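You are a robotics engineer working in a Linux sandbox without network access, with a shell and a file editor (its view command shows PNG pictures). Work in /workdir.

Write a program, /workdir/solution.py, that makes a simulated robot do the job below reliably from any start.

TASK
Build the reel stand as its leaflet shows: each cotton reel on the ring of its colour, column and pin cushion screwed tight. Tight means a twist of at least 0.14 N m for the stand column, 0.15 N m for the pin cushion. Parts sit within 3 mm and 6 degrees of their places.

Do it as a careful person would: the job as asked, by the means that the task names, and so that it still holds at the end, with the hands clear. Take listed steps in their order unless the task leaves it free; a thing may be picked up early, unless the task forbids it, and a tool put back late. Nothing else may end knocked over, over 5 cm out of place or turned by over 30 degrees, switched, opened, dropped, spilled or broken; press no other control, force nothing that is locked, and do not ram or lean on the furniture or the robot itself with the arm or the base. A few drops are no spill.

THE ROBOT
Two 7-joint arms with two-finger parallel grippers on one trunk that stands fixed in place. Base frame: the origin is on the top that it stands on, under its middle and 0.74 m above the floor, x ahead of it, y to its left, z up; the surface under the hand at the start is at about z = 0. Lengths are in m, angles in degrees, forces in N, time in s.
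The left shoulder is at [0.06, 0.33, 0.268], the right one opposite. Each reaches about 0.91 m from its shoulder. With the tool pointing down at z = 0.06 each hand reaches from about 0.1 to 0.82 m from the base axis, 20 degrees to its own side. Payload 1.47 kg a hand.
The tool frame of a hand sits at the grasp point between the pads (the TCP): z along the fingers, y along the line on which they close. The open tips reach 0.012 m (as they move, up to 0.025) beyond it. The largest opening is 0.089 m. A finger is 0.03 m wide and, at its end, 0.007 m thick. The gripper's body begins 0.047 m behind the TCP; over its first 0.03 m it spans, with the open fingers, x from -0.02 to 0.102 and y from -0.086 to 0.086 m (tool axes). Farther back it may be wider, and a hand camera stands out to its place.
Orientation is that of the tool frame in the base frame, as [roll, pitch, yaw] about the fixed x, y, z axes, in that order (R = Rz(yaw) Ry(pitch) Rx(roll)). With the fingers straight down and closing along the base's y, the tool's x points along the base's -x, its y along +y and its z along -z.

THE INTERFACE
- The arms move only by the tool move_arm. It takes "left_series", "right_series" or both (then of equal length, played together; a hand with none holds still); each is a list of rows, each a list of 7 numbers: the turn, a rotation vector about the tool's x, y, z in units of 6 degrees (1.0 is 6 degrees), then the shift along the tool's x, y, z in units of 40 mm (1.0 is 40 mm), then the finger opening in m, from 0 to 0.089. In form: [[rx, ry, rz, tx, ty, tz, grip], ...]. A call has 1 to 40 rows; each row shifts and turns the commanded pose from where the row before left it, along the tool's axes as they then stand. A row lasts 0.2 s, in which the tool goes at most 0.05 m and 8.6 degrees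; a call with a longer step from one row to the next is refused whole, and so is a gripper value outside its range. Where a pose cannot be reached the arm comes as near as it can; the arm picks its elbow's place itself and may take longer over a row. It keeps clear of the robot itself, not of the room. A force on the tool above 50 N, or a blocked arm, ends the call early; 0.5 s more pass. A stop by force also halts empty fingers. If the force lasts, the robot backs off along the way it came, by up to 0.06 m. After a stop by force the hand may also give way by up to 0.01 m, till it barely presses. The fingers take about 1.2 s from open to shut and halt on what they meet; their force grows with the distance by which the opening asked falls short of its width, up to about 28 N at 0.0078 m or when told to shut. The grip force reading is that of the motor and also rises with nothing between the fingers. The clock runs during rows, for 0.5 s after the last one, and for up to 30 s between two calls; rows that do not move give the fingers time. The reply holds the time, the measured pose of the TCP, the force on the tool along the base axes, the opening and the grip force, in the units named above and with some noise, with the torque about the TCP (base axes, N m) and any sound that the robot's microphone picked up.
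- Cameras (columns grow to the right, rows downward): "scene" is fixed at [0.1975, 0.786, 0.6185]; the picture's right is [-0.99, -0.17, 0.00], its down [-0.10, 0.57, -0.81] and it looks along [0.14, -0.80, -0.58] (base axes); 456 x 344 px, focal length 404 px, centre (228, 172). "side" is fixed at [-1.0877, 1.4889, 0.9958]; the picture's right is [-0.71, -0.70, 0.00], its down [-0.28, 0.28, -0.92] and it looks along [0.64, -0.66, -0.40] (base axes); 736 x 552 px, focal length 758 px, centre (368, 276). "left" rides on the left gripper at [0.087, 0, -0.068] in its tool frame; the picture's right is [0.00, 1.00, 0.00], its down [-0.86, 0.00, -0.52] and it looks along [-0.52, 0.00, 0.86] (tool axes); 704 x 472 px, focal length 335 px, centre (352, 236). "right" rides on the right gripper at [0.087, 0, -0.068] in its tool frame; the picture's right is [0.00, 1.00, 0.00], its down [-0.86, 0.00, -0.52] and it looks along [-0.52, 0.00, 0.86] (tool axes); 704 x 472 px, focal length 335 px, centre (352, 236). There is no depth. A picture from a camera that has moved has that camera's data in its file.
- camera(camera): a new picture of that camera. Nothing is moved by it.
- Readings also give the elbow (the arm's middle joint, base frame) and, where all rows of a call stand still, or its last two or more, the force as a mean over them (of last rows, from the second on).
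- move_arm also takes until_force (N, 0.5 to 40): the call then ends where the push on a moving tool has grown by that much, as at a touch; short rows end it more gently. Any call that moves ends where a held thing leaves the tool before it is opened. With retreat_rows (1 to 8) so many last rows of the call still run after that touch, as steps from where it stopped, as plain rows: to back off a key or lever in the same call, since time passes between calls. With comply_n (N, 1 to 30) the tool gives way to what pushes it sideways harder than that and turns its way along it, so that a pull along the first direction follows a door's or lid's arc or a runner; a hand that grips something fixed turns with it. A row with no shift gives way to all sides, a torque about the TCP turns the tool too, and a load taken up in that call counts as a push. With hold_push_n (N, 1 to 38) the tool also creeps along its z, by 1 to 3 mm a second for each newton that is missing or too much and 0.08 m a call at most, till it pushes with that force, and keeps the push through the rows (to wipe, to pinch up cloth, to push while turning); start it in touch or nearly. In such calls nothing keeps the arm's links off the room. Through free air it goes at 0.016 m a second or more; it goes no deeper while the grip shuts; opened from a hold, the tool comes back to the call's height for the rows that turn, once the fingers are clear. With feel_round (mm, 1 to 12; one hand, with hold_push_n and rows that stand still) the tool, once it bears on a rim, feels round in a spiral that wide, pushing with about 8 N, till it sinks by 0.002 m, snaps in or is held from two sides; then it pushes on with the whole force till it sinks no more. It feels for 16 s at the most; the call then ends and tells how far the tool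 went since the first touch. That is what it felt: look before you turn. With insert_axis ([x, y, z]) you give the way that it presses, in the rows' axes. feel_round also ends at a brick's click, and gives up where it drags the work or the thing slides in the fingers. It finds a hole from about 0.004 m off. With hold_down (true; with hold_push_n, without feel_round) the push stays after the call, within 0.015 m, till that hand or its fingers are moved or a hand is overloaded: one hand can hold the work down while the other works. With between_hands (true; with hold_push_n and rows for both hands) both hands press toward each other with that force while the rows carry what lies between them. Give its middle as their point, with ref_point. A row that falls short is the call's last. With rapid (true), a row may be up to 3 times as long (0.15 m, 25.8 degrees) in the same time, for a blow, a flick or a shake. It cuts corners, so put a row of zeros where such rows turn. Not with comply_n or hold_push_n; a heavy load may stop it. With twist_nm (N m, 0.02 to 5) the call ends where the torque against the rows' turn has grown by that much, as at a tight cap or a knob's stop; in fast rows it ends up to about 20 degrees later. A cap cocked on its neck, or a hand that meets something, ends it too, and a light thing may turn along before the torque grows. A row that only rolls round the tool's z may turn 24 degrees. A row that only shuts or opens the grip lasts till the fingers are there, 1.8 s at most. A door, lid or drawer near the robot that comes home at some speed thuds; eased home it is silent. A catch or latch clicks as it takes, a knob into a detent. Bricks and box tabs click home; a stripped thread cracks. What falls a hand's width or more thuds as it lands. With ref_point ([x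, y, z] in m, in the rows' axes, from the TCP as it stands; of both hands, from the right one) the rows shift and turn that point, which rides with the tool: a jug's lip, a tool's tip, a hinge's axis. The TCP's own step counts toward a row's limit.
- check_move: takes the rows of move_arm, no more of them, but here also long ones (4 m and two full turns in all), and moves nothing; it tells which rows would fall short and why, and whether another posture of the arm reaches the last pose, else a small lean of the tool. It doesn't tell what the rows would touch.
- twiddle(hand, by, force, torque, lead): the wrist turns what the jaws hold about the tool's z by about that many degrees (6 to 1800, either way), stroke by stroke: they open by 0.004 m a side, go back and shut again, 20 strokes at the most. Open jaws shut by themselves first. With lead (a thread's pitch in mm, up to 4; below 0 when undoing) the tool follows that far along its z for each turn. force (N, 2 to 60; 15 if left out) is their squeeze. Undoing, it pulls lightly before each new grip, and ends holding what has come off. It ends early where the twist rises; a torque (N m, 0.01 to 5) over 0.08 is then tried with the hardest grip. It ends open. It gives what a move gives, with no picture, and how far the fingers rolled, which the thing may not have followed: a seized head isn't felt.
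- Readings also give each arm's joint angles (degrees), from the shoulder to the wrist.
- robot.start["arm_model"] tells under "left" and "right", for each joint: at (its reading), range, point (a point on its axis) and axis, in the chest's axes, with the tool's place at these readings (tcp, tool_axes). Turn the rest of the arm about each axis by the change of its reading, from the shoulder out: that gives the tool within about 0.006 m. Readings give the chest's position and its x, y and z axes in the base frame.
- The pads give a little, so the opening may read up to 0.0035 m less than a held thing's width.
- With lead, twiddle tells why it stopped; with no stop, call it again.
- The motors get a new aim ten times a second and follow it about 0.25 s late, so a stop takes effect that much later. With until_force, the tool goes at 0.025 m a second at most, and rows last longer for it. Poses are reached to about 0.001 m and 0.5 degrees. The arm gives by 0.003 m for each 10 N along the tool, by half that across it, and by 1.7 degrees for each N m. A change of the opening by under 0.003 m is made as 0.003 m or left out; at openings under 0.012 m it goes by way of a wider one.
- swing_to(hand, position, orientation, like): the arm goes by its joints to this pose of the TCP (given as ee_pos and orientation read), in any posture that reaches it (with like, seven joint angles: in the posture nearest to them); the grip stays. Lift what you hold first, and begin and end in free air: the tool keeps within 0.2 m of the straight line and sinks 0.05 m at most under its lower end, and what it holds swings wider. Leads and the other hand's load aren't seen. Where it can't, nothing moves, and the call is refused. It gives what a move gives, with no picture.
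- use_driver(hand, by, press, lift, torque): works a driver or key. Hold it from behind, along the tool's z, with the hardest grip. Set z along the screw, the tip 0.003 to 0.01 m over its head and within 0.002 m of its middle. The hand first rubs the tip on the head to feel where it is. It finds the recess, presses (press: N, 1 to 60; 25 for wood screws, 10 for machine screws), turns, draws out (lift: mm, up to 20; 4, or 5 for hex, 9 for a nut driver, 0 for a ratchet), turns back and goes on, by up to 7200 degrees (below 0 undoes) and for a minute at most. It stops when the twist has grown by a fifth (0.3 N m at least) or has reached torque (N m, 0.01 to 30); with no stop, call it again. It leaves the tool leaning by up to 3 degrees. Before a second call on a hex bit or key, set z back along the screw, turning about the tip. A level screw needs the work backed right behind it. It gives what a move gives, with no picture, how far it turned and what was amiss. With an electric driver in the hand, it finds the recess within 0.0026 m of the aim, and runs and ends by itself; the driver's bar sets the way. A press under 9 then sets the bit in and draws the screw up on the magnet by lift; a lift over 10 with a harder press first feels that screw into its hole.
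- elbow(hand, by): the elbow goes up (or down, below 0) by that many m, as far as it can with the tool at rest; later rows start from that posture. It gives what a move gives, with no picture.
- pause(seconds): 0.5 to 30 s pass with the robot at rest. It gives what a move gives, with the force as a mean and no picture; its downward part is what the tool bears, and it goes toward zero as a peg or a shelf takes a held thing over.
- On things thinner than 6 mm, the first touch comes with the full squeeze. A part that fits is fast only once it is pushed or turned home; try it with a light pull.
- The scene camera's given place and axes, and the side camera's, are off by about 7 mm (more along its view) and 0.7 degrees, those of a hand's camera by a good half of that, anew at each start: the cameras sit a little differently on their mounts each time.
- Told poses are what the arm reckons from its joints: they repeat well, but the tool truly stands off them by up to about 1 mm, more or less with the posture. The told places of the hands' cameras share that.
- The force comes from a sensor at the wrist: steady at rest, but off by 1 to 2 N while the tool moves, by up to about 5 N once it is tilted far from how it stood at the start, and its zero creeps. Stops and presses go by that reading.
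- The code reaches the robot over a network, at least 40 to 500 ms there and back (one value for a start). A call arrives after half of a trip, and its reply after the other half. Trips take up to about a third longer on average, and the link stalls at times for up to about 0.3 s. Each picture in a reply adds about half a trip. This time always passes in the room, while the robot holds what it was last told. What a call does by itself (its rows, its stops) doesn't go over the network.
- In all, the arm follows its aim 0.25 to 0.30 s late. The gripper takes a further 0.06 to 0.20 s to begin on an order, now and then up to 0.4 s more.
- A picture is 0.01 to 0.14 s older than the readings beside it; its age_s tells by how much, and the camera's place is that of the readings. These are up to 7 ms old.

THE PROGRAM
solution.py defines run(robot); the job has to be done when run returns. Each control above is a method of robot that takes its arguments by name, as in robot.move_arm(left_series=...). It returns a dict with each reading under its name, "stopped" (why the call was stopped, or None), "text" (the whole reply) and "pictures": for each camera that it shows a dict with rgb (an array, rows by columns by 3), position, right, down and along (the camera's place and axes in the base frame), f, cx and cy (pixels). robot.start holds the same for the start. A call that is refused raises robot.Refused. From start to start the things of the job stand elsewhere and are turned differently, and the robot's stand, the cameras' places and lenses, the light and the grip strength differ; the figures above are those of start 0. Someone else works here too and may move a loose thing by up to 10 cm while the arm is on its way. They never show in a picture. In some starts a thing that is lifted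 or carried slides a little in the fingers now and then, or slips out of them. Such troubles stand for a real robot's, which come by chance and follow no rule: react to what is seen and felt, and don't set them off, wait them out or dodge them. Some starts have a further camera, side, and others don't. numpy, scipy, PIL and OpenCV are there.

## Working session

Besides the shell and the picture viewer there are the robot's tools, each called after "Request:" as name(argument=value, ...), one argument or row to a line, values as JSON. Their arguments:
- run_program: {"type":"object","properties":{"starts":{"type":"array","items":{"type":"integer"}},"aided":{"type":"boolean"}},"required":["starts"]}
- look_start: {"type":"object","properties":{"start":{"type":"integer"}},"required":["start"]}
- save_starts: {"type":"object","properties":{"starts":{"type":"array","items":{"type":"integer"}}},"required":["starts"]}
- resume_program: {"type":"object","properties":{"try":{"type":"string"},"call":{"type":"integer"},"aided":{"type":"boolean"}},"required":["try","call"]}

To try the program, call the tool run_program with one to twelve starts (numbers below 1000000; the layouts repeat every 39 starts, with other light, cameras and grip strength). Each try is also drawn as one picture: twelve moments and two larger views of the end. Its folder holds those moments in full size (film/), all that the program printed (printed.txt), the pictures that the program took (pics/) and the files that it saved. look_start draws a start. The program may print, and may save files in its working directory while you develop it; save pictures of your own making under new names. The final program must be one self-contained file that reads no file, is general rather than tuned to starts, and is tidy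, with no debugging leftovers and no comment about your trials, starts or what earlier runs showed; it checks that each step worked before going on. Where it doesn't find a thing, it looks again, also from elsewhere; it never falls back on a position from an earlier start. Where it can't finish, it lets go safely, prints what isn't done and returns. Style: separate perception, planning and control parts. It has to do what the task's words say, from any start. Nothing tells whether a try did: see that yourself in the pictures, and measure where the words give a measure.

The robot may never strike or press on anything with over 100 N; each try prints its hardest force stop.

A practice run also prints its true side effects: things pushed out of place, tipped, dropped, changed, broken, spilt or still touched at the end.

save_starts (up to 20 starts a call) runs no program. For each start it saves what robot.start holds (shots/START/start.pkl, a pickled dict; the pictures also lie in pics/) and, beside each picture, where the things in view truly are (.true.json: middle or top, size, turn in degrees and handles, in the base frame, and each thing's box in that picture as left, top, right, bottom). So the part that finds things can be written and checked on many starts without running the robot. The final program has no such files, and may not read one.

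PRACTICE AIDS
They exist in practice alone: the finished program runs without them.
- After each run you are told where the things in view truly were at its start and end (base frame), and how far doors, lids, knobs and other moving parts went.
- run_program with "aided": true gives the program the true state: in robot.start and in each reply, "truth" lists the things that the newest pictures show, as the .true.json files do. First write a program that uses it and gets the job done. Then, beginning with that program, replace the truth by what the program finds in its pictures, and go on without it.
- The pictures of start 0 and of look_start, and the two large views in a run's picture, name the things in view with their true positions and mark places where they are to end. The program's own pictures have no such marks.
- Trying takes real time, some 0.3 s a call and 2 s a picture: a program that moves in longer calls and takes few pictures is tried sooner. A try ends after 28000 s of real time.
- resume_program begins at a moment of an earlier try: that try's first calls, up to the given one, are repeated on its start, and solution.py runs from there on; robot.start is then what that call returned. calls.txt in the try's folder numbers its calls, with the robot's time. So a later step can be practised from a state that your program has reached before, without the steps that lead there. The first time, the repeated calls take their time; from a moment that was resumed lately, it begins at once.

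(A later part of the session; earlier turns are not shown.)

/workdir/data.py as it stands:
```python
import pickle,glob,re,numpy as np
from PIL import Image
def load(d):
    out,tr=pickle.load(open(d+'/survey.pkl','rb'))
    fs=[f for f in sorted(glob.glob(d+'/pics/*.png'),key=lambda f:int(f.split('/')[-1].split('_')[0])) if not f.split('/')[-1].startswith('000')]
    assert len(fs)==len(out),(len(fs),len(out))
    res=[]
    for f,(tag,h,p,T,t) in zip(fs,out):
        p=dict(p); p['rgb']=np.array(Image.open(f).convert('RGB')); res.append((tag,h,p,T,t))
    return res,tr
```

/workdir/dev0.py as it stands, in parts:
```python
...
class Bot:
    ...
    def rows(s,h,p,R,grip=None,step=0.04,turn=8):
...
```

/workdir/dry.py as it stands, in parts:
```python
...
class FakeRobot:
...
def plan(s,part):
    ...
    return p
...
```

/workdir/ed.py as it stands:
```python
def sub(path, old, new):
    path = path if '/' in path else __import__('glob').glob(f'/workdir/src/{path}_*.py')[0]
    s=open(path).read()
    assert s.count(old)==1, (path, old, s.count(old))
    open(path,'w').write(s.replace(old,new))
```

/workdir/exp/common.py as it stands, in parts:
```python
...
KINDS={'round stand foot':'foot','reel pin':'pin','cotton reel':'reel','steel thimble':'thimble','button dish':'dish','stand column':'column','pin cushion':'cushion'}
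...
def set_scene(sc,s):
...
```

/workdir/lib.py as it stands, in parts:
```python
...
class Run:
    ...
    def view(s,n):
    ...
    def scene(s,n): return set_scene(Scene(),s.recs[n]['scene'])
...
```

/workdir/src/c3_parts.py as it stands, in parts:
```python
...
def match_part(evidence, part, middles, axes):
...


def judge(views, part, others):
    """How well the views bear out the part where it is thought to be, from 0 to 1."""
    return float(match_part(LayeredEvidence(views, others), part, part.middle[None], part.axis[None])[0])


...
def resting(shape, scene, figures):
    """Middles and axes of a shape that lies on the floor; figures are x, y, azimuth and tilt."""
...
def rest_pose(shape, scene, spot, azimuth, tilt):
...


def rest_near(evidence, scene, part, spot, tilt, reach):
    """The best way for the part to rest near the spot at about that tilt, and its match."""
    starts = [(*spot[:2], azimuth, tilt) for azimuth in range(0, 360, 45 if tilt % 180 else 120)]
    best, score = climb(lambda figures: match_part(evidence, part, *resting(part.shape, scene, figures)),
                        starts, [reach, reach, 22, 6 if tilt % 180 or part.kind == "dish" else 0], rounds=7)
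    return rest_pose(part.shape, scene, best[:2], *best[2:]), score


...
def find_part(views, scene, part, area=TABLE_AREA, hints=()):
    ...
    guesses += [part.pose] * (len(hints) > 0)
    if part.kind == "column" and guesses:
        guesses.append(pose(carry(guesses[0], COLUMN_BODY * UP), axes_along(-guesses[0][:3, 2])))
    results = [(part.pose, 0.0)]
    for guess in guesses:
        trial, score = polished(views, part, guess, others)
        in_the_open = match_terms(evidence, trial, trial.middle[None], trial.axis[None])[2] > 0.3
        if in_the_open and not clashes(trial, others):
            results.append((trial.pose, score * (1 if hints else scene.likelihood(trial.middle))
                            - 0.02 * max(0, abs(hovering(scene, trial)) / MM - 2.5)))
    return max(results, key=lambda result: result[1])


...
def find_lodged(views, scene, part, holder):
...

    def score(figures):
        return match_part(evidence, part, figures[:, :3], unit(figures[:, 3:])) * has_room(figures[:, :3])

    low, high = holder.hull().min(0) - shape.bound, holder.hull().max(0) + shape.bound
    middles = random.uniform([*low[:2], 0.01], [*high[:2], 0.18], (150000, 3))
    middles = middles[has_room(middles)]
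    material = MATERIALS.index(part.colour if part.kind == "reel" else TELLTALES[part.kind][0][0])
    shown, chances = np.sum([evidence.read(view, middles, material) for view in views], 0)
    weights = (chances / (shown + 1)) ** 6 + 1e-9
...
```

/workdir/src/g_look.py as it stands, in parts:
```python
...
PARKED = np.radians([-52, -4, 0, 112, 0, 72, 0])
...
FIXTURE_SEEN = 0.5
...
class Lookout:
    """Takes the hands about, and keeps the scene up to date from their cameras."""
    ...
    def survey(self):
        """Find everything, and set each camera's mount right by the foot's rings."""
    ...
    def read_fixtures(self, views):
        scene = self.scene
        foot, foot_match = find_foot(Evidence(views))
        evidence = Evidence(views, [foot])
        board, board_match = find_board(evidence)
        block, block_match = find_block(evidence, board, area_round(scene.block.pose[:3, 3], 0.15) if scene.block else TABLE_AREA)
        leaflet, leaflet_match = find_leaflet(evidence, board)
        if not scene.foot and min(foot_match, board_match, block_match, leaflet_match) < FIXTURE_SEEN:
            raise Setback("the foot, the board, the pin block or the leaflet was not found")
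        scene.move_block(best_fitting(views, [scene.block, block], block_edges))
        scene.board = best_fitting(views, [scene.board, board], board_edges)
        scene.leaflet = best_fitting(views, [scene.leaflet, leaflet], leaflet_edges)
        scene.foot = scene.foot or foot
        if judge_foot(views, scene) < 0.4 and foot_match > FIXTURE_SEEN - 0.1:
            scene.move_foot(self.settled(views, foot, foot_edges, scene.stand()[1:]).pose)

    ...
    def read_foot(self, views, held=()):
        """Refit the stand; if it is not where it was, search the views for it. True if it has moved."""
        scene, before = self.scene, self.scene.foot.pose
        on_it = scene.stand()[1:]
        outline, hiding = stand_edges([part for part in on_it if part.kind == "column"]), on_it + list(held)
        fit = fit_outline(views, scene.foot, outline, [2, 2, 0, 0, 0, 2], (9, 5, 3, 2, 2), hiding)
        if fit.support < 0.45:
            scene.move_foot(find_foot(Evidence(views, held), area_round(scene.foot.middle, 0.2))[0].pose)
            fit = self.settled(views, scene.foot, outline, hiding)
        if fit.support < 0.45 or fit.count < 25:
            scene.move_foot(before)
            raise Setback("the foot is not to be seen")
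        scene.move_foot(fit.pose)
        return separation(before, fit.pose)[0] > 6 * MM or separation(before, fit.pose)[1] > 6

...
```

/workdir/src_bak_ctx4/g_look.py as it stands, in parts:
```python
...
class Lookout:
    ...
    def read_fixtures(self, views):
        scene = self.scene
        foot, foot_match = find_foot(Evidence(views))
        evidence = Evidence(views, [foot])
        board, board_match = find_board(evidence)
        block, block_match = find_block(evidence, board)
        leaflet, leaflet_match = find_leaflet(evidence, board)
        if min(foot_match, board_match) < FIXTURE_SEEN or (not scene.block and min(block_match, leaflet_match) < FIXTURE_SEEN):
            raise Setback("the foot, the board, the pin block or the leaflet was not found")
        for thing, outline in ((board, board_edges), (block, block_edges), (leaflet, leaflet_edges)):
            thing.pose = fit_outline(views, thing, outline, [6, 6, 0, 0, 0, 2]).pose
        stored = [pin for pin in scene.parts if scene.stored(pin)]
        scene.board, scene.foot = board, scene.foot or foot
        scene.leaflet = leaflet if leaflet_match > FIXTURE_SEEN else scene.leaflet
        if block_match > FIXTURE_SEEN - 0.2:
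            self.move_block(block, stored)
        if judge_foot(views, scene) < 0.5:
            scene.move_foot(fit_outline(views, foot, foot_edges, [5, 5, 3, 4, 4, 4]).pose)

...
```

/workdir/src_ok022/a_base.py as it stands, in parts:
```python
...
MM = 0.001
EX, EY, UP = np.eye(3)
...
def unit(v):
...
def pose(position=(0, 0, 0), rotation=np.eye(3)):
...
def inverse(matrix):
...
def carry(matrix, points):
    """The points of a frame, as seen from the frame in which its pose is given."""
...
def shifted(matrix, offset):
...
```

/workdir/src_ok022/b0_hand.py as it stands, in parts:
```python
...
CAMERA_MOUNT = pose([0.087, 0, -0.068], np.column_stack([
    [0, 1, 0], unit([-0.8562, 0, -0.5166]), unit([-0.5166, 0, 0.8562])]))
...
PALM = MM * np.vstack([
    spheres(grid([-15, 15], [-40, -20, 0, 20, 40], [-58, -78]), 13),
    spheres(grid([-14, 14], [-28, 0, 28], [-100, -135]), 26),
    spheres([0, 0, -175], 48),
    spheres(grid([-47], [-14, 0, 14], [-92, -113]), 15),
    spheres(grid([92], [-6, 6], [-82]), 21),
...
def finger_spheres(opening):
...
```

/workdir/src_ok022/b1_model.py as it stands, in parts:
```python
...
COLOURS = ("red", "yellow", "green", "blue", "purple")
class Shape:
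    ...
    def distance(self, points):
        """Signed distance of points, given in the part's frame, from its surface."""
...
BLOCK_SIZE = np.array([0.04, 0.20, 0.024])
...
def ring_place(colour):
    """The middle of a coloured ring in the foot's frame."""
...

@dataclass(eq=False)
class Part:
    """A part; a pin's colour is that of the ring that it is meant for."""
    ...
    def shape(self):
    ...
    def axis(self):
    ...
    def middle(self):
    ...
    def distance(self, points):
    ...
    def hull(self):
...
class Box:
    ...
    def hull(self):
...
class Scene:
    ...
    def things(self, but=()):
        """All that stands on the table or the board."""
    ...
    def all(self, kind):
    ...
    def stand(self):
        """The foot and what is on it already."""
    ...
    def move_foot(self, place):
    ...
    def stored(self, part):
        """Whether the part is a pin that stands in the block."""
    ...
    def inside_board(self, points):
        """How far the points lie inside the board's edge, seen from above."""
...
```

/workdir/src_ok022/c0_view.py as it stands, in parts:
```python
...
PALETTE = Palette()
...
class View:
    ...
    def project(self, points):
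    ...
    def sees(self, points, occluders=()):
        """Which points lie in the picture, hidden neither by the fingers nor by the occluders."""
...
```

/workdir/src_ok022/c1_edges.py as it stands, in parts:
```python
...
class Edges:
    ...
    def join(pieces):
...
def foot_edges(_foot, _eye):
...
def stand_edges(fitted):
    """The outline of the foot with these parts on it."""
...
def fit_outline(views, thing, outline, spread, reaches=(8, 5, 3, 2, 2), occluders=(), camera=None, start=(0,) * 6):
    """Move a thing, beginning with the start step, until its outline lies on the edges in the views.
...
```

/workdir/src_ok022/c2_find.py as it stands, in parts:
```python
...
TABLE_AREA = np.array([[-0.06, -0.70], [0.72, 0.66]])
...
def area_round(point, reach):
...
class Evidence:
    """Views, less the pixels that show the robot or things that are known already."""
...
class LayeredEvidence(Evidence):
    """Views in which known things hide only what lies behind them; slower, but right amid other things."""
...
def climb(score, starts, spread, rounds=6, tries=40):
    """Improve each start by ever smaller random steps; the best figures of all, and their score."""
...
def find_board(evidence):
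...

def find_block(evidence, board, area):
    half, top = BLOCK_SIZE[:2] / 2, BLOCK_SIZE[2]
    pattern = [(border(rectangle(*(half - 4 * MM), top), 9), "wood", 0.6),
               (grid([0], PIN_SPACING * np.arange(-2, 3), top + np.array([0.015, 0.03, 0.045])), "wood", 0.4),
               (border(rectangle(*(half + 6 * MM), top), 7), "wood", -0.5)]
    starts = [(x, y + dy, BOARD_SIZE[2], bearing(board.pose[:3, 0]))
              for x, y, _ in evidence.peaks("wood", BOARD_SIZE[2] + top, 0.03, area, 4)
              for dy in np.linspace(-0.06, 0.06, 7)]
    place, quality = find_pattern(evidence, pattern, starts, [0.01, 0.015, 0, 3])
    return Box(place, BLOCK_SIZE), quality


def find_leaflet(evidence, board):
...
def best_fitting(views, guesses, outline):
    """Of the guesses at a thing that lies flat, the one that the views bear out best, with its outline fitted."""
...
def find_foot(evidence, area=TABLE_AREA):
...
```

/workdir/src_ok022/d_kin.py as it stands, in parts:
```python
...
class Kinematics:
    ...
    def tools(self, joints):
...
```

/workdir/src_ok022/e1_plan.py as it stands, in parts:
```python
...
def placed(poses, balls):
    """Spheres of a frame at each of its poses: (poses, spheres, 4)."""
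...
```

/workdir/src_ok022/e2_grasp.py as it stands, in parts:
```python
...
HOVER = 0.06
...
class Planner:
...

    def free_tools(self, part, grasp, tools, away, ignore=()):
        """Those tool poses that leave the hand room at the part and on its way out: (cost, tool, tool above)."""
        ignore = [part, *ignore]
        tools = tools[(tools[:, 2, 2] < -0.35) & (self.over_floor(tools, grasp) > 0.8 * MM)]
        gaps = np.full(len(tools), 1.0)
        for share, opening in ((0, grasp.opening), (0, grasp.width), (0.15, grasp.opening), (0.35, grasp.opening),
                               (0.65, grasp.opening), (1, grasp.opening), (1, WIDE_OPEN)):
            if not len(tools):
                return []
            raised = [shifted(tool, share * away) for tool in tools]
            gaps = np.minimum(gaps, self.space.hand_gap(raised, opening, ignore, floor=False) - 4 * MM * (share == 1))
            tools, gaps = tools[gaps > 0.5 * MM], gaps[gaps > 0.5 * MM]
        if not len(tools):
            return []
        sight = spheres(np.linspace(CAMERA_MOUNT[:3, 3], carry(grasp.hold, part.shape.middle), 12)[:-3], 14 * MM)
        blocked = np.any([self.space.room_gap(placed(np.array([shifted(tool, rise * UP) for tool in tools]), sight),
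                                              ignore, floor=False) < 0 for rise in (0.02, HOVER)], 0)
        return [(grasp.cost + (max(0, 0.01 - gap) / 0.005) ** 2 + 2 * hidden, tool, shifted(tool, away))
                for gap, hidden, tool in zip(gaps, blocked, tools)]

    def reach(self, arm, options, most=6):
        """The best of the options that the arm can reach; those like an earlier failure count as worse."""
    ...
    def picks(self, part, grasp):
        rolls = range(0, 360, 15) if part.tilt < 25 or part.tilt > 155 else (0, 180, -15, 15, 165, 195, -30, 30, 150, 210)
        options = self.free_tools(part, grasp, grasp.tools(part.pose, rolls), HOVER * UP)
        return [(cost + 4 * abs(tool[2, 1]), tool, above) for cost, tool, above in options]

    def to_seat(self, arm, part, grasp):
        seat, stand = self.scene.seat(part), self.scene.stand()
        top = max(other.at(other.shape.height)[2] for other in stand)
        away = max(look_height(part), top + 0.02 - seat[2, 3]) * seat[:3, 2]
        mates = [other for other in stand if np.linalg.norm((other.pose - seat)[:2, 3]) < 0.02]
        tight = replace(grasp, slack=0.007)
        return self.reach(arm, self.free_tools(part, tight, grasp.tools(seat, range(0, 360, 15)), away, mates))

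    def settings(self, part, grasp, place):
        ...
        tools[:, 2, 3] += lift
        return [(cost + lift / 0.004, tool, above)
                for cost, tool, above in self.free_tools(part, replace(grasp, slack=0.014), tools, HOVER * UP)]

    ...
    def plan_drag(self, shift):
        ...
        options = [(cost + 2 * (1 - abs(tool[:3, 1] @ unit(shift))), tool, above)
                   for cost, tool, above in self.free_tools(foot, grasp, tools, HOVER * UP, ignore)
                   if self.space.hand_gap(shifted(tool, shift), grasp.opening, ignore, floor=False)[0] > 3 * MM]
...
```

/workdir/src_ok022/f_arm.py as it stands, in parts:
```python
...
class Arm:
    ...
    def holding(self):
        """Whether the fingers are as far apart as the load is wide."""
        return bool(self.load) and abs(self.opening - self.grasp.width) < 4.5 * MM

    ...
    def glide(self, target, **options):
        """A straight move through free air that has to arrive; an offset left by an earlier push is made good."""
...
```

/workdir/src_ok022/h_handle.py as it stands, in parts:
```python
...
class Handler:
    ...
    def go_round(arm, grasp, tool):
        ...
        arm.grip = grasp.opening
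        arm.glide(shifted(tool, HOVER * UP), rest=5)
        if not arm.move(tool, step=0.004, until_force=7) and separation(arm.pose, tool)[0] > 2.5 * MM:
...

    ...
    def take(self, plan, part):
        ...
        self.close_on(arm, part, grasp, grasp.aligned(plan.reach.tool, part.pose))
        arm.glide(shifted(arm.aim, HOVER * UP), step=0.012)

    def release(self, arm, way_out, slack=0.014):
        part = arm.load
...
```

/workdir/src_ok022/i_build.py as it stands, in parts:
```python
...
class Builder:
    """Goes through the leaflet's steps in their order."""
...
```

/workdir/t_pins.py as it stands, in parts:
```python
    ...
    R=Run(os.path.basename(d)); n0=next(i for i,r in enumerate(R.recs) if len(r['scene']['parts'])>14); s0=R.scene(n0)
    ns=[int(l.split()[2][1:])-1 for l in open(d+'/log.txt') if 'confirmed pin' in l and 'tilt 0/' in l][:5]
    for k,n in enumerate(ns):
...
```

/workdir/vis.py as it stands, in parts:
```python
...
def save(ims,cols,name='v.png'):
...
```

View /workdir/v.png

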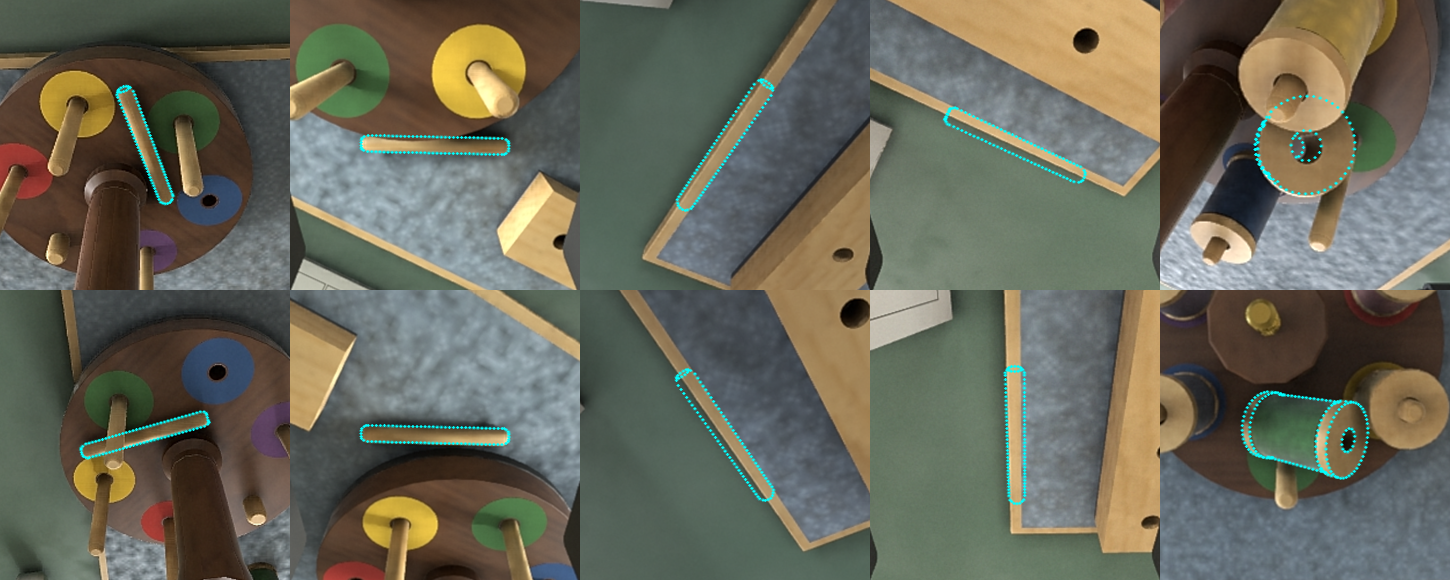

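```bash
cd /workdir && export OMP_NUM_THREADS=1 OPENBLAS_NUM_THREADS=1
cat > t_pinfp.py <<'EOF'
from lib import *
import re
out=[]
for d in sorted(glob.glob('runs/02[13]_start*')+glob.glob('runs/019_start*')):
    r=None
    for l in open(d+'/log.txt'):
        m=re.search(r'find pin for the (\w+) ring \[(\d+), (\d+)\] \((.*?)\) m ([\d.]+) err\((.*?)\) tilt (\d+)/(\d+)',l)
        if not m or float(m[5])<0.4 or not 40<int(m[7])<140: continue
        r=r or Run(d.split('/')[1]); a,b=int(m[2]),int(m[3])
        if b+1>=len(r.recs): continue
        sc=r.scene(b+1); p=[q for q in sc.all('pin') if q.colour==m[1]][0]
        mid=np.array([float(x) for x in m[4].split(',')])/1000
        if np.linalg.norm(p.middle-mid)>0.001: continue
        vs=[r.view(a),r.view(b)]; others=[o for o in sc.things([p]) if not(isinstance(o,Part) and o.kind=='pin' and not o.fitted and not sc.stored(o))]
        on=[judge(vs,replace(p,pose=shifted(p.pose,s*0.076*p.axis)),others) for s in (-1,1)]
        err=np.linalg.norm([float(x) for x in m[6].split(',')])
        out.append((err>8,float(m[5]),max(on),min(on),d[5:],a,round(err),round(float(sc.inside_board(p.middle))*1000)))
seen=set()
for o in sorted(out):
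    k=(o[0],o[4],round(o[1],1),round(o[2],1))
    if k not in seen: print('FALSE' if o[0] else 'true ','m %.2f on %.2f %.2f'%o[1:4],*o[4:])
    seen.add(k)
EOF
python3 t_pinfp.py; grep -A8 "PLAN green reel (374.8,14.3" runs/023_start520/log.txt | cut -c1-200 | head -5; grep -B7 "foot is not to be seen" runs/023_start520/log.txt runs/023_start505/log.txt -h | cut -c1-200
```

```text
true  m 0.62 on 0.35 -0.01 023_start520 64 7 13
true  m 0.67 on -0.01 -0.06 023_start501 80 5 129
true  m 0.70 on -0.00 -0.01 023_start505 88 3 -17
true  m 0.73 on -0.02 -0.05 021_start424 97 0 7
true  m 0.78 on 0.00 -0.02 023_start505 84 1 41
true  m 0.79 on 0.00 -0.00 023_start508 110 0 71
true  m 0.79 on 0.01 -0.03 021_start425 79 1 113
true  m 0.80 on -0.00 -0.01 023_start520 82 1 11
true  m 0.81 on 0.00 -0.05 023_start501 90 1 11
true  m 0.82 on 0.01 -0.01 021_start424 101 0 10
FALSE m 0.46 on 0.34 0.32 023_start508 88 134 4
FALSE m 0.46 on 0.44 0.12 023_start516 69 271 1
FALSE m 0.47 on 0.44 0.00 023_start503 102 435 -275
FALSE m 0.47 on 0.46 0.33 023_start503 104 401 -260
FALSE m 0.47 on 0.48 0.15 023_start516 75 265 4
FALSE m 0.47 on 0.48 0.19 023_start508 80 157 3
FALSE m 0.49 on 0.41 -0.04 023_start508 86 195 3
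FALSE m 0.51 on 0.32 -0.02 023_start520 51 17 15
FALSE m 0.52 on 0.60 0.51 023_start508 106 86 2
FALSE m 0.53 on 0.25 0.23 023_start512 98 92 82
FALSE m 0.54 on 0.21 -0.01 023_start501 59 18 140
FALSE m 0.54 on 0.55 0.30 023_start512 110 116 2
FALSE m 0.55 on 0.05 -0.09 023_start503 57 102 20
FALSE m 0.55 on 0.48 0.21 023_start505 41 73 3
FALSE m 0.55 on 0.56 0.30 023_start512 112 116 2
FALSE m 0.55 on 0.59 0.17 023_start505 60 143 2
FALSE m 0.56 on 0.56 0.18 023_start503 75 147 3
FALSE m 0.56 on 0.57 0.26 023_start508 78 159 2
FALSE m 0.57 on 0.63 0.22 023_start516 59 272 3
FALSE m 0.60 on 0.13 -0.02 023_start508 108 14 78
FALSE m 0.60 on 0.32 0.17 023_start512 104 103 115
FALSE m 0.63 on 0.15 0.13 023_start505 86 12 -8
FALSE m 0.64 on 0.03 -0.02 023_start520 75 10 33
FALSE m 0.66 on 0.13 -0.01 023_start505 62 15 26
FALSE m 0.67 on 0.27 0.24 023_start501 74 18 140
FALSE m 0.70 on 0.69 0.55 023_start505 82 69 50
 1132 c558 p118 PLAN green reel (374.8,14.3,60.5) t50 az87 -> (0, 'left', 'cost 10.3 lean 25 open 0.037') dt 8
 1145 c562 p119 confirmed green reel err(0.9,0.3,0.3) tilt 50/50 m 0.62
 1150 c564 p119   reply left ['until_force'] (381.0,29.0,129.9) op 0.0367 F [-0.2  0.   1.3] stopped in row 6 (left hand): TOUCH
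 1150 c564 p119 RECOVER Setback('the fingers met something on their way down') ['mount', '_take', 'take', 'close_on', 'go_round']
 1167 c574 p121 find green reel [119, 120] (374.8,14.4,60.2) m 0.67 err(0.8,0.4,0.2) tilt 51/50
  613 c283 p64 is_home pin for the purple ring True
  628 c291 p66 find pin for the red ring [64, 65] (463.8,115.6,17.9) m 0.62 err(-0.2,5.6,4.9) tilt 99/90
  628 c291 p66 PLAN pin for the red ring (463.8,115.6,17.9) t99 az-80 -> (None, 'left', 'cost 5.6 lean 57 open 0.022') dt 2
  633 c294 p67 confirmed pin for the red ring err(-0.3,4.9,3.9) tilt 98/90 m 0.57
  640 c297 p67 shut left (468.7,88.0,37.7) op 0.0079
  648 c302 p68 inhand pin for the red ring 67 shift (-5.9,-0.3,-0.9) ang 0.7 m 0.45 err(1.1,0.2,1.2) tilt 1/8 | before err(2.0,2.5,-4.2) tilt 0/8
  648 c302 p68 find_foot (346.1,-179.3,9.0) 64 m 0.25
  648 c302 p68 RECOVER Setback('the foot is not to be seen') ['mount', 'fit', 'insert', 'bring_over_seat', 'read_foot']
--
  890 c357 p88 find pin for the red ring [86, 87] (464.4,201.7,12.8) m 0.63 err(-10.6,-5.3,3.8) tilt 107/81
  898 c363 p90 find pin for the red ring [88, 89] (472.7,205.8,9.9) m 0.70 err(-2.3,-1.2,0.9) tilt 99/81
  898 c363 p90 PLAN pin for the red ring (472.7,205.8,9.9) t81 az-147 -> (None, 'right', 'cost 7.0 lean 56 open 0.022') dt 2
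  912 c368 p91 confirmed pin for the red ring err(-0.1,0.1,0.3) tilt 81/81 m 0.76
  921 c371 p91 shut right (452.5,191.4,38.4) op 0.0075
  930 c376 p92 inhand pin for the red ring 91 shift (-0.6,0.4,0.0) ang 0.5 m 0.53 err(-0.1,-0.1,-0.0) tilt 0/0 | before err(0.2,0.3,-0.5) tilt 0/0
  930 c376 p92 find_foot (117.9,42.4,7.5) 93 m 0.35
  930 c376 p92 RECOVER Setback('the foot is not to be seen') ['mount', 'fit', 'insert', 'bring_over_seat', 'read_foot']
```

```bash
cd /workdir && export OMP_NUM_THREADS=1 OPENBLAS_NUM_THREADS=1 && cat > t_tmp.py <<'EOF'
from lib import *
ims=[]
for d,n in (('023_start520',67),('023_start505',91),('023_start520',118)):
    r=Run(d); v=r.view(n); sc=r.scene(n)
    fit=fit_outline([v],sc.foot,stand_edges([p for p in sc.stand()[1:] if p.kind=='column']),[2,2,0,0,0,2],(9,5,3,2,2),sc.stand()[1:])
    print(fit.support,fit.count,v.eye,sc.foot.middle)
    im=v.rgb.copy()
    for p in v.project(carry(sc.foot.pose,foot_edges(0,0).points)): cv2.circle(im,tuple(np.int32(p).tolist()),1,(0,255,255),-1)
    ims.append(cv2.resize(im,None,fx=0.7,fy=0.7,interpolation=cv2.INTER_AREA))
Image.fromarray(np.hstack(ims)).save('v.png')
EOF
python3 t_tmp.py; grep -E "TOUCH" runs/023_start520/log.txt | tail -5 | cut -c1-160;  grep "PLAN green" runs/023_start520/log.txt | cut -c1-160
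```

```text
0.43798121365742426 71 [0.3484 0.1726 0.1885] [0.3376 0.0048 0.029 ]
0.0 0 [ 0.3687 -0.0632  0.1966] [ 0.2512 -0.0134  0.029 ]
0.6522030508240069 233 [ 0.4257 -0.0152  0.232 ] [0.3373 0.0046 0.029 ]
 1150 c564 p119   reply left ['until_force'] (381.0,29.0,129.9) op 0.0367 F [-0.2  0.   1.3] stopped in row 6 (left hand): TOUCH
 1191 c581 p122   reply right ['until_force'] (382.4,26.0,130.6) op 0.0372 F [-0.2  0.2  1. ] stopped in row 6 (right hand): TOUCH
 1229 c597 p125   reply left ['until_force'] (382.5,26.9,130.2) op 0.0365 F [-0.1 -0.1  1.1] stopped in row 6 (left hand): TOUCH
 1276 c614 p128   reply right ['until_force'] (381.3,29.3,129.6) op 0.0365 F [0.  0.4 0.8] stopped in row 6 (right hand): TOUCH
 1319 c630 p131   reply left ['until_force'] (381.3,29.9,129.4) op 0.0360 F [0.1 0.2 1.2] stopped in row 6 (left hand): TOUCH
  986 c475 p102 PLAN green reel (455.3,-310.8,30.6) t1 az66 -> (None, 'right', 'cost 0.8 lean 0 open 0.044') dt 0
 1132 c558 p118 PLAN green reel (374.8,14.3,60.5) t50 az87 -> (0, 'left', 'cost 10.3 lean 25 open 0.037') dt 8
 1167 c574 p121 PLAN green reel (374.8,14.4,60.2) t51 az86 -> (0, 'right', 'cost 11.5 lean 33 open 0.037') dt 9
 1206 c590 p124 PLAN green reel (374.4,14.5,60.1) t51 az86 -> (0, 'left', 'cost 13.3 lean 33 open 0.037') dt 8
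 1247 c607 p127 PLAN green reel (374.9,14.2,60.4) t51 az86 -> (0, 'right', 'cost 14.0 lean 25 open 0.037') dt 13
 1291 c623 p130 PLAN green reel (374.4,14.6,60.1) t51 az86 -> (0, 'left', 'cost 14.7 lean 25 open 0.037') dt 14
```

View /workdir/v.png

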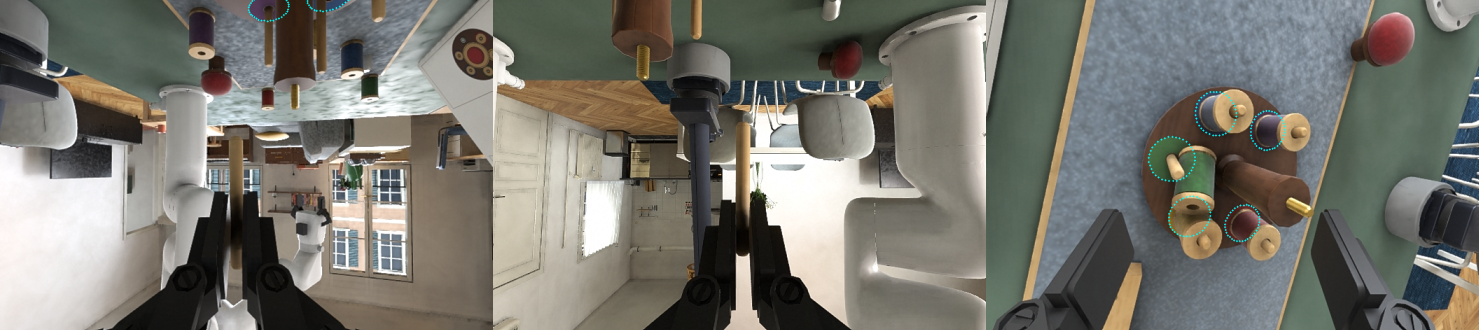

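```bash
cd /workdir && export OMP_NUM_THREADS=1 OPENBLAS_NUM_THREADS=1 && cat > t_case.py <<'EOF'
from stress import *
def case(d,n,kind,colour=None):
    r=Run(d); k=int(d.split('start')[-1])%39
    b=Builder(FakeRobot(pickle.load(open(f"shots/{k}/start.pkl",'rb')))); set_scene(b.scene,r.recs[n if n>=0 else len(r.recs)+n]['scene'])
    for a in b.lookout.arms.values(): a.joints=a.waiting=PARKED; a.pose=a.aim=a.kinematics.tools(PARKED)[0]
    return b,next(p for p in b.scene.all(kind) if not p.fitted and colour in (None,p.colour))
EOF
cat > t_tmp.py <<'EOF'
from t_case import *
b,p=case('023_start520',118,'reel'); pl=b.planner.plan(p); T=pl.reach.tool; print(T.round(3),pl.cost,pl.grasp.opening)
for h in np.arange(0.06,-0.001,-0.006):
    s=placed(shifted(T,h*UP)[None],np.vstack([finger_spheres(pl.grasp.opening),PALM]))[0]
    print('%.0f z %.0f'%(h*1000,1000*(T[2,3]+h)),[(getattr(o,'name',''),round(float((o.distance(s[:,:3])-s[:,3]).min())*1000,1)) for o in b.scene.things() if (o.distance(s[:,:3])-s[:,3]).min()<0.004])
EOF
python3 t_tmp.py
```

```text
[[ 0.364 -0.884 -0.293  0.382]
 [-0.908 -0.267 -0.324  0.026]
 [ 0.208  0.384 -0.9    0.085]
 [ 0.     0.     0.     1.   ]] 10.473509460602815 0.0366
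60 z 145 []
54 z 139 [('column', 2.8)]
48 z 133 [('column', 2.8)]
42 z 127 [('column', 2.7)]
36 z 121 [('column', 2.0)]
30 z 115 [('column', 2.1)]
24 z 109 [('column', 2.8), ('green reel', 1.2)]
18 z 103 [('column', 3.0), ('green reel', -1.5)]
12 z 97 [('column', 3.0), ('green reel', -1.0)]
6 z 91 [('column', 3.0), ('green reel', 1.5)]
0 z 85 [('column', 2.5), ('green reel', 3.2)]
```

```bash
cd /workdir && export OMP_NUM_THREADS=1 OPENBLAS_NUM_THREADS=1 && python3 - <<'EOF'
from ed import sub
# (a) block on the board
sub('c2','''def find_block(evidence, board, area):
    half, top = BLOCK_SIZE[:2] / 2, BLOCK_SIZE[2]
''','''def find_block(evidence, board):
    half, top = BLOCK_SIZE[:2] / 2, BLOCK_SIZE[2]
    area = np.array([board.hull().min(0), board.hull().max(0)])[:, :2]
''')
sub('g','''find_block(evidence, board, area_round(scene.block.pose[:3, 3], 0.15) if scene.block else TABLE_AREA)''','''find_block(evidence, board)''')
# (b) a pin has two ends
sub('c3','''def judge(views, part, others):''','''def running_on(evidence, part, middles, axes):
    """How far the views show a pin to go on beyond its ends, as the board's frame and other strips of wood do."""
    if part.kind != "pin":
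        return np.zeros(len(middles))
    beyond = (part.shape.height + 2 * MM) * axes
    return np.maximum(0, np.max([match_part(evidence, part, middles + side * beyond, axes) for side in (-1, 1)], 0))


def judge(views, part, others):''')
sub('c3','''    starts = [(*spot[:2], azimuth, tilt) for azimuth in range(0, 360, 45 if tilt % 180 else 120)]
    best, score = climb(lambda figures: match_part(evidence, part, *resting(part.shape, scene, figures)),
                        starts, [reach, reach, 22, 6 if tilt % 180 or part.kind == "dish" else 0], rounds=7)
    return rest_pose(part.shape, scene, best[:2], *best[2:]), score
''','''    def score(figures):
        middles, axes = resting(part.shape, scene, figures)
        return match_part(evidence, part, middles, axes) - 0.6 * running_on(evidence, part, middles, axes)

    starts = [(*spot[:2], azimuth, tilt) for azimuth in range(0, 360, 45 if tilt % 180 else 120)]
    best, match = climb(score, starts, [reach, reach, 22, 6 if tilt % 180 or part.kind == "dish" else 0], rounds=7)
    return rest_pose(part.shape, scene, best[:2], *best[2:]), match
''')
sub('c3','''            results.append((trial.pose, score * (1 if hints''','''            score -= 0.6 * running_on(LayeredEvidence(views, others), trial, trial.middle[None], trial.axis[None])[0]
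            results.append((trial.pose, score * (1 if hints''')
# (c) approach in the plane of the fingers
sub('e2','''@dataclass(eq=False)
class Grasp:''','''def way_up(tool):
    """The way out from a grasp: the steepest one on which the fingers stay to either side of the part."""
    return HOVER * unit(UP - tool[2, 1] * tool[:3, 1])


@dataclass(eq=False)
class Grasp:''')
sub('e2','''    def free_tools(self, part, grasp, tools, away, ignore=()):''','''    def free_tools(self, part, grasp, tools, ignore=(), way_out=way_up):''')
sub('e2','''            raised = [shifted(tool, share * away) for tool in tools]''','''            raised = [shifted(tool, share * way_out(tool)) for tool in tools]''')
sub('e2','''tool, shifted(tool, away))''','''tool, shifted(tool, way_out(tool)))''')
sub('e2','''grasp.tools(part.pose, rolls), HOVER * UP)''','''grasp.tools(part.pose, rolls))''')
sub('e2','''        return self.reach(arm, self.free_tools(part, tight, grasp.tools(seat, range(0, 360, 15)), away, mates))''',
'''        return self.reach(arm, self.free_tools(part, tight, grasp.tools(seat, range(0, 360, 15)), mates, lambda _: away))''')
sub('e2','''replace(grasp, slack=0.014), tools, HOVER * UP)]''','''replace(grasp, slack=0.014), tools)]''')
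sub('e2','''self.free_tools(foot, grasp, tools, HOVER * UP, ignore)''','''self.free_tools(foot, grasp, tools, ignore)''')
sub('h','''        arm.glide(shifted(tool, HOVER * UP), rest=5)''','''        arm.glide(shifted(tool, way_up(tool)), rest=5)''')
sub('h','''        arm.glide(shifted(arm.aim, HOVER * UP), step=0.012)

    def release''','''        arm.glide(shifted(arm.aim, way_up(arm.aim)), step=0.012)

    def release''')
# (d)
sub('f','''        return bool(self.load) and abs(self.opening - self.grasp.width) < 4.5 * MM''','''        return bool(self.load) and -4.5 * MM < self.opening - self.grasp.width < 5.5 * MM''')
# (f)
sub('g','''        on_it = scene.stand()[1:]
        outline,''','''        on_it, rings = scene.stand()[1:], carry(before, [ring_place(colour) for colour in COLOURS])
        if max(view.sees(rings).sum() for view in views) < 3:
            return False
        outline,''')
sub('g','''        """Refit the stand; if it is not where it was, search the views for it. True if it has moved."""''',
'''        """Refit the stand if the views cover its place; if it is not there, search them for it. True if it has moved."""''')
EOF
cat > t_blk.py <<'EOF'
from lib import *
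ds=sorted(glob.glob('runs/01[6-9]_start*')+glob.glob('runs/02[013]_start*'))
for d in ds[int(sys.argv[1])::2]:
    r=Run(d.split('/')[1]); cal={h:c.mount for h,c in r.cams.items()}; out=[]
    pins=[t['centre'] for rec in r.recs[:12] for t in rec['truth'] if t['name']=='reel pin']; mid=(np.min(pins,0)+np.max(pins,0))/2
    vs=[r.view(n) for n in range(12)]
    for nominal in (1,0):
        for h,c in r.cams.items(): c.mount=CAMERA_MOUNT.copy() if nominal else cal[h]
        foot,fm=find_foot(Evidence(vs)); ev=Evidence(vs,[foot]); board,bm=find_board(ev); blk,km=find_block(ev,board); lf,lm=find_leaflet(ev,board)
        out.append('foot %.2f board %.2f leaf %.2f block %.2f err %.0f'%(fm,bm,lm,km,1000*np.linalg.norm((blk.pose[:3,3]-mid)[:2])))
    print(d[5:],*out,flush=True)
EOF
(python3 t_blk.py 0 > a.txt 2>&1 &); python3 t_blk.py 1 > b.txt 2>&1; sleep 10; cat a.txt b.txt | wc -l; for c in 3 5 7 9; do cat a.txt b.txt | sort -k$c,${c}n | head -3; echo; done;  cat a.txt b.txt | sort -k11,11nr | head -3;  cat a.txt b.txt | sort -k21,21nr | head -3
```

```text
49
020_start416 foot 0.81 board 0.75 leaf 0.79 block 0.69 err 5 foot 0.95 board 0.83 leaf 0.81 block 0.78 err 3
019_start37 foot 0.82 board 0.72 leaf 0.77 block 0.73 err 4 foot 0.95 board 0.81 leaf 0.79 block 0.77 err 4
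023_start512 foot 0.82 board 0.74 leaf 0.74 block 0.74 err 2 foot 0.95 board 0.82 leaf 0.81 block 0.84 err 3

021_start422 foot 0.92 board 0.52 leaf 0.62 block 0.77 err 2 foot 0.95 board 0.56 leaf 0.83 block 0.83 err 4
020_start415 foot 0.84 board 0.64 leaf 0.72 block 0.69 err 4 foot 0.95 board 0.74 leaf 0.76 block 0.77 err 2
023_start527 foot 0.86 board 0.64 leaf 0.66 block 0.58 err 3 foot 0.95 board 0.78 leaf 0.86 block 0.83 err 3

019_start19 foot 0.89 board 0.74 leaf 0.61 block 0.78 err 3 foot 0.94 board 0.77 leaf 0.78 block 0.79 err 5
018_start19 foot 0.89 board 0.74 leaf 0.62 block 0.77 err 3 foot 0.94 board 0.77 leaf 0.78 block 0.79 err 4
021_start422 foot 0.92 board 0.52 leaf 0.62 block 0.77 err 2 foot 0.95 board 0.56 leaf 0.83 block 0.83 err 4

023_start527 foot 0.86 board 0.64 leaf 0.66 block 0.58 err 3 foot 0.95 board 0.78 leaf 0.86 block 0.83 err 3
020_start412 foot 0.92 board 0.73 leaf 0.77 block 0.65 err 1 foot 0.95 board 0.85 leaf 0.83 block 0.79 err 3
023_start505 foot 0.89 board 0.77 leaf 0.78 block 0.66 err 4 foot 0.95 board 0.81 leaf 0.79 block 0.79 err 4

021_start423 foot 0.89 board 0.75 leaf 0.76 block 0.77 err 8 foot 0.95 board 0.83 leaf 0.77 block 0.79 err 3
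016_start7 foot 0.95 board 0.73 leaf 0.75 block 0.75 err 6 foot 0.95 board 0.82 leaf 0.83 block 0.82 err 4
016_start16 foot 0.93 board 0.79 leaf 0.88 block 0.80 err 5 foot 0.93 board 0.80 leaf 0.91 block 0.80 err 4
017_start18 foot 0.90 board 0.74 leaf 0.79 block 0.76 err 2 foot 0.93 board 0.81 leaf 0.82 block 0.81 err 5
017_start8 foot 0.94 board 0.75 leaf 0.75 block 0.70 err 2 foot 0.95 board 0.76 leaf 0.75 block 0.78 err 5
018_start31 foot 0.93 board 0.75 leaf 0.76 block 0.71 err 2 foot 0.95 board 0.79 leaf 0.81 block 0.76 err 5
```

```bash
cd /workdir && export OMP_NUM_THREADS=1 OPENBLAS_NUM_THREADS=1 && cat > t_tmp.py <<'EOF'
from lib import *
COL=np.array([[220,180,110],[255,0,0],[255,255,0],[0,200,0],[0,0,255],[200,0,255],[90,50,30],[200,200,200],[0,0,0],[60,120,90],[110,140,190]],float)
r=Run('021_start422'); rows=[]
for n in (0,4,7,10):
    v=r.view(n); ch=PALETTE.chances[v.cells]; im=(ch@COL+(1-ch.sum(-1,keepdims=True))*[255,128,255]).clip(0,255).astype(np.uint8)
    rows.append(np.vstack([cv2.resize(x,None,fx=0.5,fy=0.5,interpolation=cv2.INTER_AREA) for x in (v.rgb,im)]))
Image.fromarray(np.hstack(rows)).save('v.png'); print({h:c.cast for h,c in r.cams.items()})
EOF
python3 t_tmp.py; sed -n 2,22p runs/021_start422/log.txt | cut -c12-120
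```

```text
{'right': array([ 0.028, -0.064,  0.   ], dtype=float32), 'left': array([ 0.04, -0.06,  0.  ], dtype=float32)}
12 find_foot (290.3,-22.2,8.0) -171 m 0.92
12 find_board (301.1,-146.3,0.0) 2 m 0.52
12 find_block (362.1,220.6,9.0) 1 m 0.77
12 find_leaflet (470.6,22.1,0.0) -0 m 0.62
20 calib ('(2.4,-0.9,-2.3)', '0.81 deg') ('(-0.0,-0.7,-3.0)', '0.46 deg') err(0.5,0.4,-1.0) tilt 0/0
20 find_foot (291.1,-20.7,8.5) -171 m 0.95
20 find_board (299.2,-143.6,0.0) 2 m 0.56
20 find_block (359.5,222.0,9.0) 2 m 0.83
20 find_leaflet (472.9,20.0,0.0) -1 m 0.83
20 find dish 0..11 (247.5,208.3,18.9) m 0.91 tilt 0
20 find column 0..11 (74.9,129.4,16.4) m 0.64 tilt 90
20 find cushion 0..11 (162.5,-249.5,36.1) m 0.71 tilt 0
20 find red reel 0..11 (405.8,-247.5,30.8) m 0.74 tilt 0
20 find yellow reel 0..11 (419.0,-7.2,31.4) m 0.70 tilt 1
20 find green reel 0..11 (459.7,-340.6,14.1) m 0.67 tilt 90
20 find blue reel 0..11 (158.7,18.5,31.3) m 0.61 tilt 0
20 find purple reel 0..11 (661.8,-417.1,23.3) m 0.24 tilt 60
20 find thimble 0..11 (294.3,-302.7,20.1) m 0.47 tilt 1
20 RECOLOUR purple reel
20 SWEEP
p32 find_foot (288.8,-20.8,8.5) -171 m 0.92
```

View /workdir/v.png

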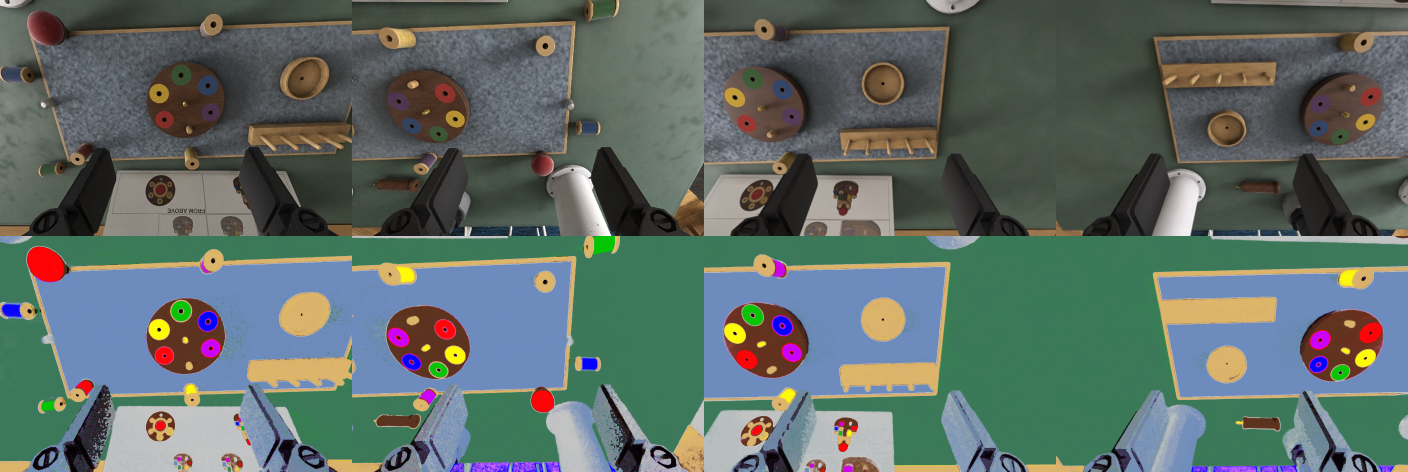

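```bash
cd /workdir && export OMP_NUM_THREADS=1 OPENBLAS_NUM_THREADS=1 && python3 - <<'EOF'
from ed import sub
sub('c2','np.linspace(-0.15, 0.15, 21), range(-30, 31, 6))]','np.linspace(-0.3, 0.3, 41), range(-30, 31, 6))]')
sub('g','FIXTURE_SEEN = 0.5','FIXTURE_SEEN = 0.4')
sub('g','foot_match > FIXTURE_SEEN - 0.1','foot_match > FIXTURE_SEEN')
EOF
cat > t_blk.py <<'EOF'
from lib import *
ds=sorted(glob.glob('runs/01[6-9]_start*')+glob.glob('runs/02[013]_start*'))
for d in ds[int(sys.argv[1])::2]:
    r=Run(d.split('/')[1]); cal={h:c.mount for h,c in r.cams.items()}; out=[]
    T=[t for rec in r.recs[:12] for t in rec['truth']]
    pins=[t['centre'] for t in T if t['name']=='reel pin']; mid=(np.min(pins,0)+np.max(pins,0))/2
    lfs=[t for t in T if 'leaflet' in t['name']]
    vs=[r.view(n) for n in range(12)]
    for nominal in (1,0):
        for h,c in r.cams.items(): c.mount=CAMERA_MOUNT.copy() if nominal else cal[h]
        foot,fm=find_foot(Evidence(vs)); ev=Evidence(vs,[foot]); board,bm=find_board(ev); lf,lm=find_leaflet(ev,board)
        board=best_fitting(vs,[board],board_edges); lf=best_fitting(vs,[lf],leaflet_edges)
        e=carry(inverse(board.pose),mid)[:2]-[0.075,0.205]; le=(carry(lf.pose,[0.0965,0,0])-lfs[0]['centre'])[:2] if lfs else [0,0]
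        out.append('board %.2f err %.0f leaf %.2f err %.0f rel %s'%(bm,1000*np.linalg.norm(e),lm,1000*np.linalg.norm(le),','.join('%.0f'%x for x in 1000*carry(inverse(board.pose),lf.pose[:3,3])[:2])))
    print(d[5:],*out,flush=True)
EOF
(python3 t_blk.py 0 > a.txt 2>&1 &); python3 t_blk.py 1 > b.txt 2>&1; sleep 12; cat a.txt b.txt | wc -l; cat a.txt b.txt | sort -k3,3n | head -2; for c in 5 9 15 19; do echo; cat a.txt b.txt | sort -k$c,${c}nr | head -3; done; cat a.txt b.txt | awk '{print $21}' | sort | uniq -c | tr '\n' ' '
```

```text
49
020_start415 board 0.64 err 6 leaf 0.72 err 0 rel 162,-3 board 0.74 err 0 leaf 0.76 err 0 rel 169,3
023_start527 board 0.64 err 3 leaf 0.66 err 0 rel 182,56 board 0.78 err 1 leaf 0.86 err 0 rel 169,59

017_start23 board 0.74 err 6 leaf 0.76 err 7 rel 209,-73 board 0.79 err 1 leaf 0.77 err 2 rel 201,-70
020_start415 board 0.64 err 6 leaf 0.72 err 0 rel 162,-3 board 0.74 err 0 leaf 0.76 err 0 rel 169,3
021_start423 board 0.75 err 6 leaf 0.76 err 0 rel 185,-24 board 0.83 err 1 leaf 0.77 err 0 rel 176,-18

017_start23 board 0.74 err 6 leaf 0.76 err 7 rel 209,-73 board 0.79 err 1 leaf 0.77 err 2 rel 201,-70
016_start4 board 0.70 err 5 leaf 0.80 err 6 rel 182,-77 board 0.76 err 0 leaf 0.84 err 2 rel 179,-77
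017_start2 board 0.69 err 4 leaf 0.77 err 2 rel 168,-49 board 0.72 err 0 leaf 0.84 err 1 rel 169,-50

016_start15 board 0.78 err 5 leaf 0.77 err 0 rel 180,-23 board 0.83 err 1 leaf 0.78 err 0 rel 181,-29
016_start3 board 0.78 err 1 leaf 0.75 err 0 rel 175,-47 board 0.81 err 1 leaf 0.78 err 0 rel 175,-48
016_start6 board 0.80 err 3 leaf 0.74 err 0 rel 190,-22 board 0.87 err 1 leaf 0.78 err 0 rel 180,-24

016_start4 board 0.70 err 5 leaf 0.80 err 6 rel 182,-77 board 0.76 err 0 leaf 0.84 err 2 rel 179,-77
017_start18 board 0.74 err 3 leaf 0.79 err 1 rel 195,-133 board 0.81 err 0 leaf 0.83 err 2 rel 194,-128
017_start23 board 0.74 err 6 leaf 0.76 err 7 rel 209,-73 board 0.79 err 1 leaf 0.77 err 2 rel 201,-70
      1 162,-12       1 166,-17       1 167,52       1 168,5       1 169,-50       1 169,3       1 169,59       1 170,60       1 171,-27       1 172,42       1 173,-11       1 175,-48       1 175,-72       1 175,59       1 176,-18       1 177,-18       1 178,-14       1 178,-41       1 179,-14       1 179,-77       1 179,15       1 180,-24       1 180,2       1 181,-29       1 181,16       1 182,-25       1 183,-14       2 183,-44       1 183,10       1 185,-12       1 185,-84       1 186,-84       1 186,13       1 186,2       1 187,-17       1 187,13       2 188,-16       1 189,-16       1 190,-14       1 192,7       1 194,-128       1 199,51       1 201,-70       1 206,-46       1 208,11       1 209,11       1 226,-53 
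```

```bash
cd /workdir && export OMP_NUM_THREADS=1 OPENBLAS_NUM_THREADS=1 && cat > t_survey.py <<'EOF'
from lib import *
import lib
ds=sorted(glob.glob('runs/01[6-9]_start*')+glob.glob('runs/02[0134-9]_start*')) if len(sys.argv)<3 else ['runs/'+x for x in sys.argv[2:]]
class FR:
    class Refused(Exception): pass
    start=pickle.load(open('shots/0/start.pkl','rb'))
for d in (ds[int(sys.argv[1])::2] if len(sys.argv)<3 else ds):
    r=Run(d.split('/')[1]); vs=[r.view(n) for n in range(12)]; lo=Lookout(FR); bad=[]
    T={(t['name'],tuple(t['centre'])):t for rec in r.recs[:12] for t in rec['truth']}.values()
    lo.sweep=lambda:vs; lo.calibrate=lambda v:lo.scene.move_foot(r.scene(20).foot.pose); weak=[]; lo.locate=lambda p:weak.append(p.name)
    lo.survey()
    for p in lo.scene.parts:
        if p.kind in ('peg','pin'): continue
        c=min((t for t in T if KINDS.get(t['name'])==p.kind),key=lambda t:np.linalg.norm(p.middle-t['centre']))
        e=np.linalg.norm(p.middle-c['centre'])*1000; dt=abs(p.tilt-c['tilt'])
        if e>4 or (dt>10 and not(p.kind=='reel' and abs(180-p.tilt-c['tilt'])<10)): bad.append('%s e%.0f t%.0f/%.0f%s'%(p.name,e,p.tilt,c['tilt'],' lost' if p.lost else ''))
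    if bad or weak: print(d[5:],'BAD',bad,'WEAK',weak,flush=True)
print('done')
EOF
(python3 t_survey.py 0 > a.txt 2>&1 &); timeout 570 python3 t_survey.py 1 > b.txt 2>&1; sleep 5; cat a.txt b.txt
```

```text
016_start7 BAD ['thimble e308 t135/0 lost'] WEAK ['thimble']
018_start28 BAD ['red reel e5 t1/0', 'yellow reel e4 t0/0'] WEAK []
020_start401 BAD [] WEAK ['thimble']
done
```

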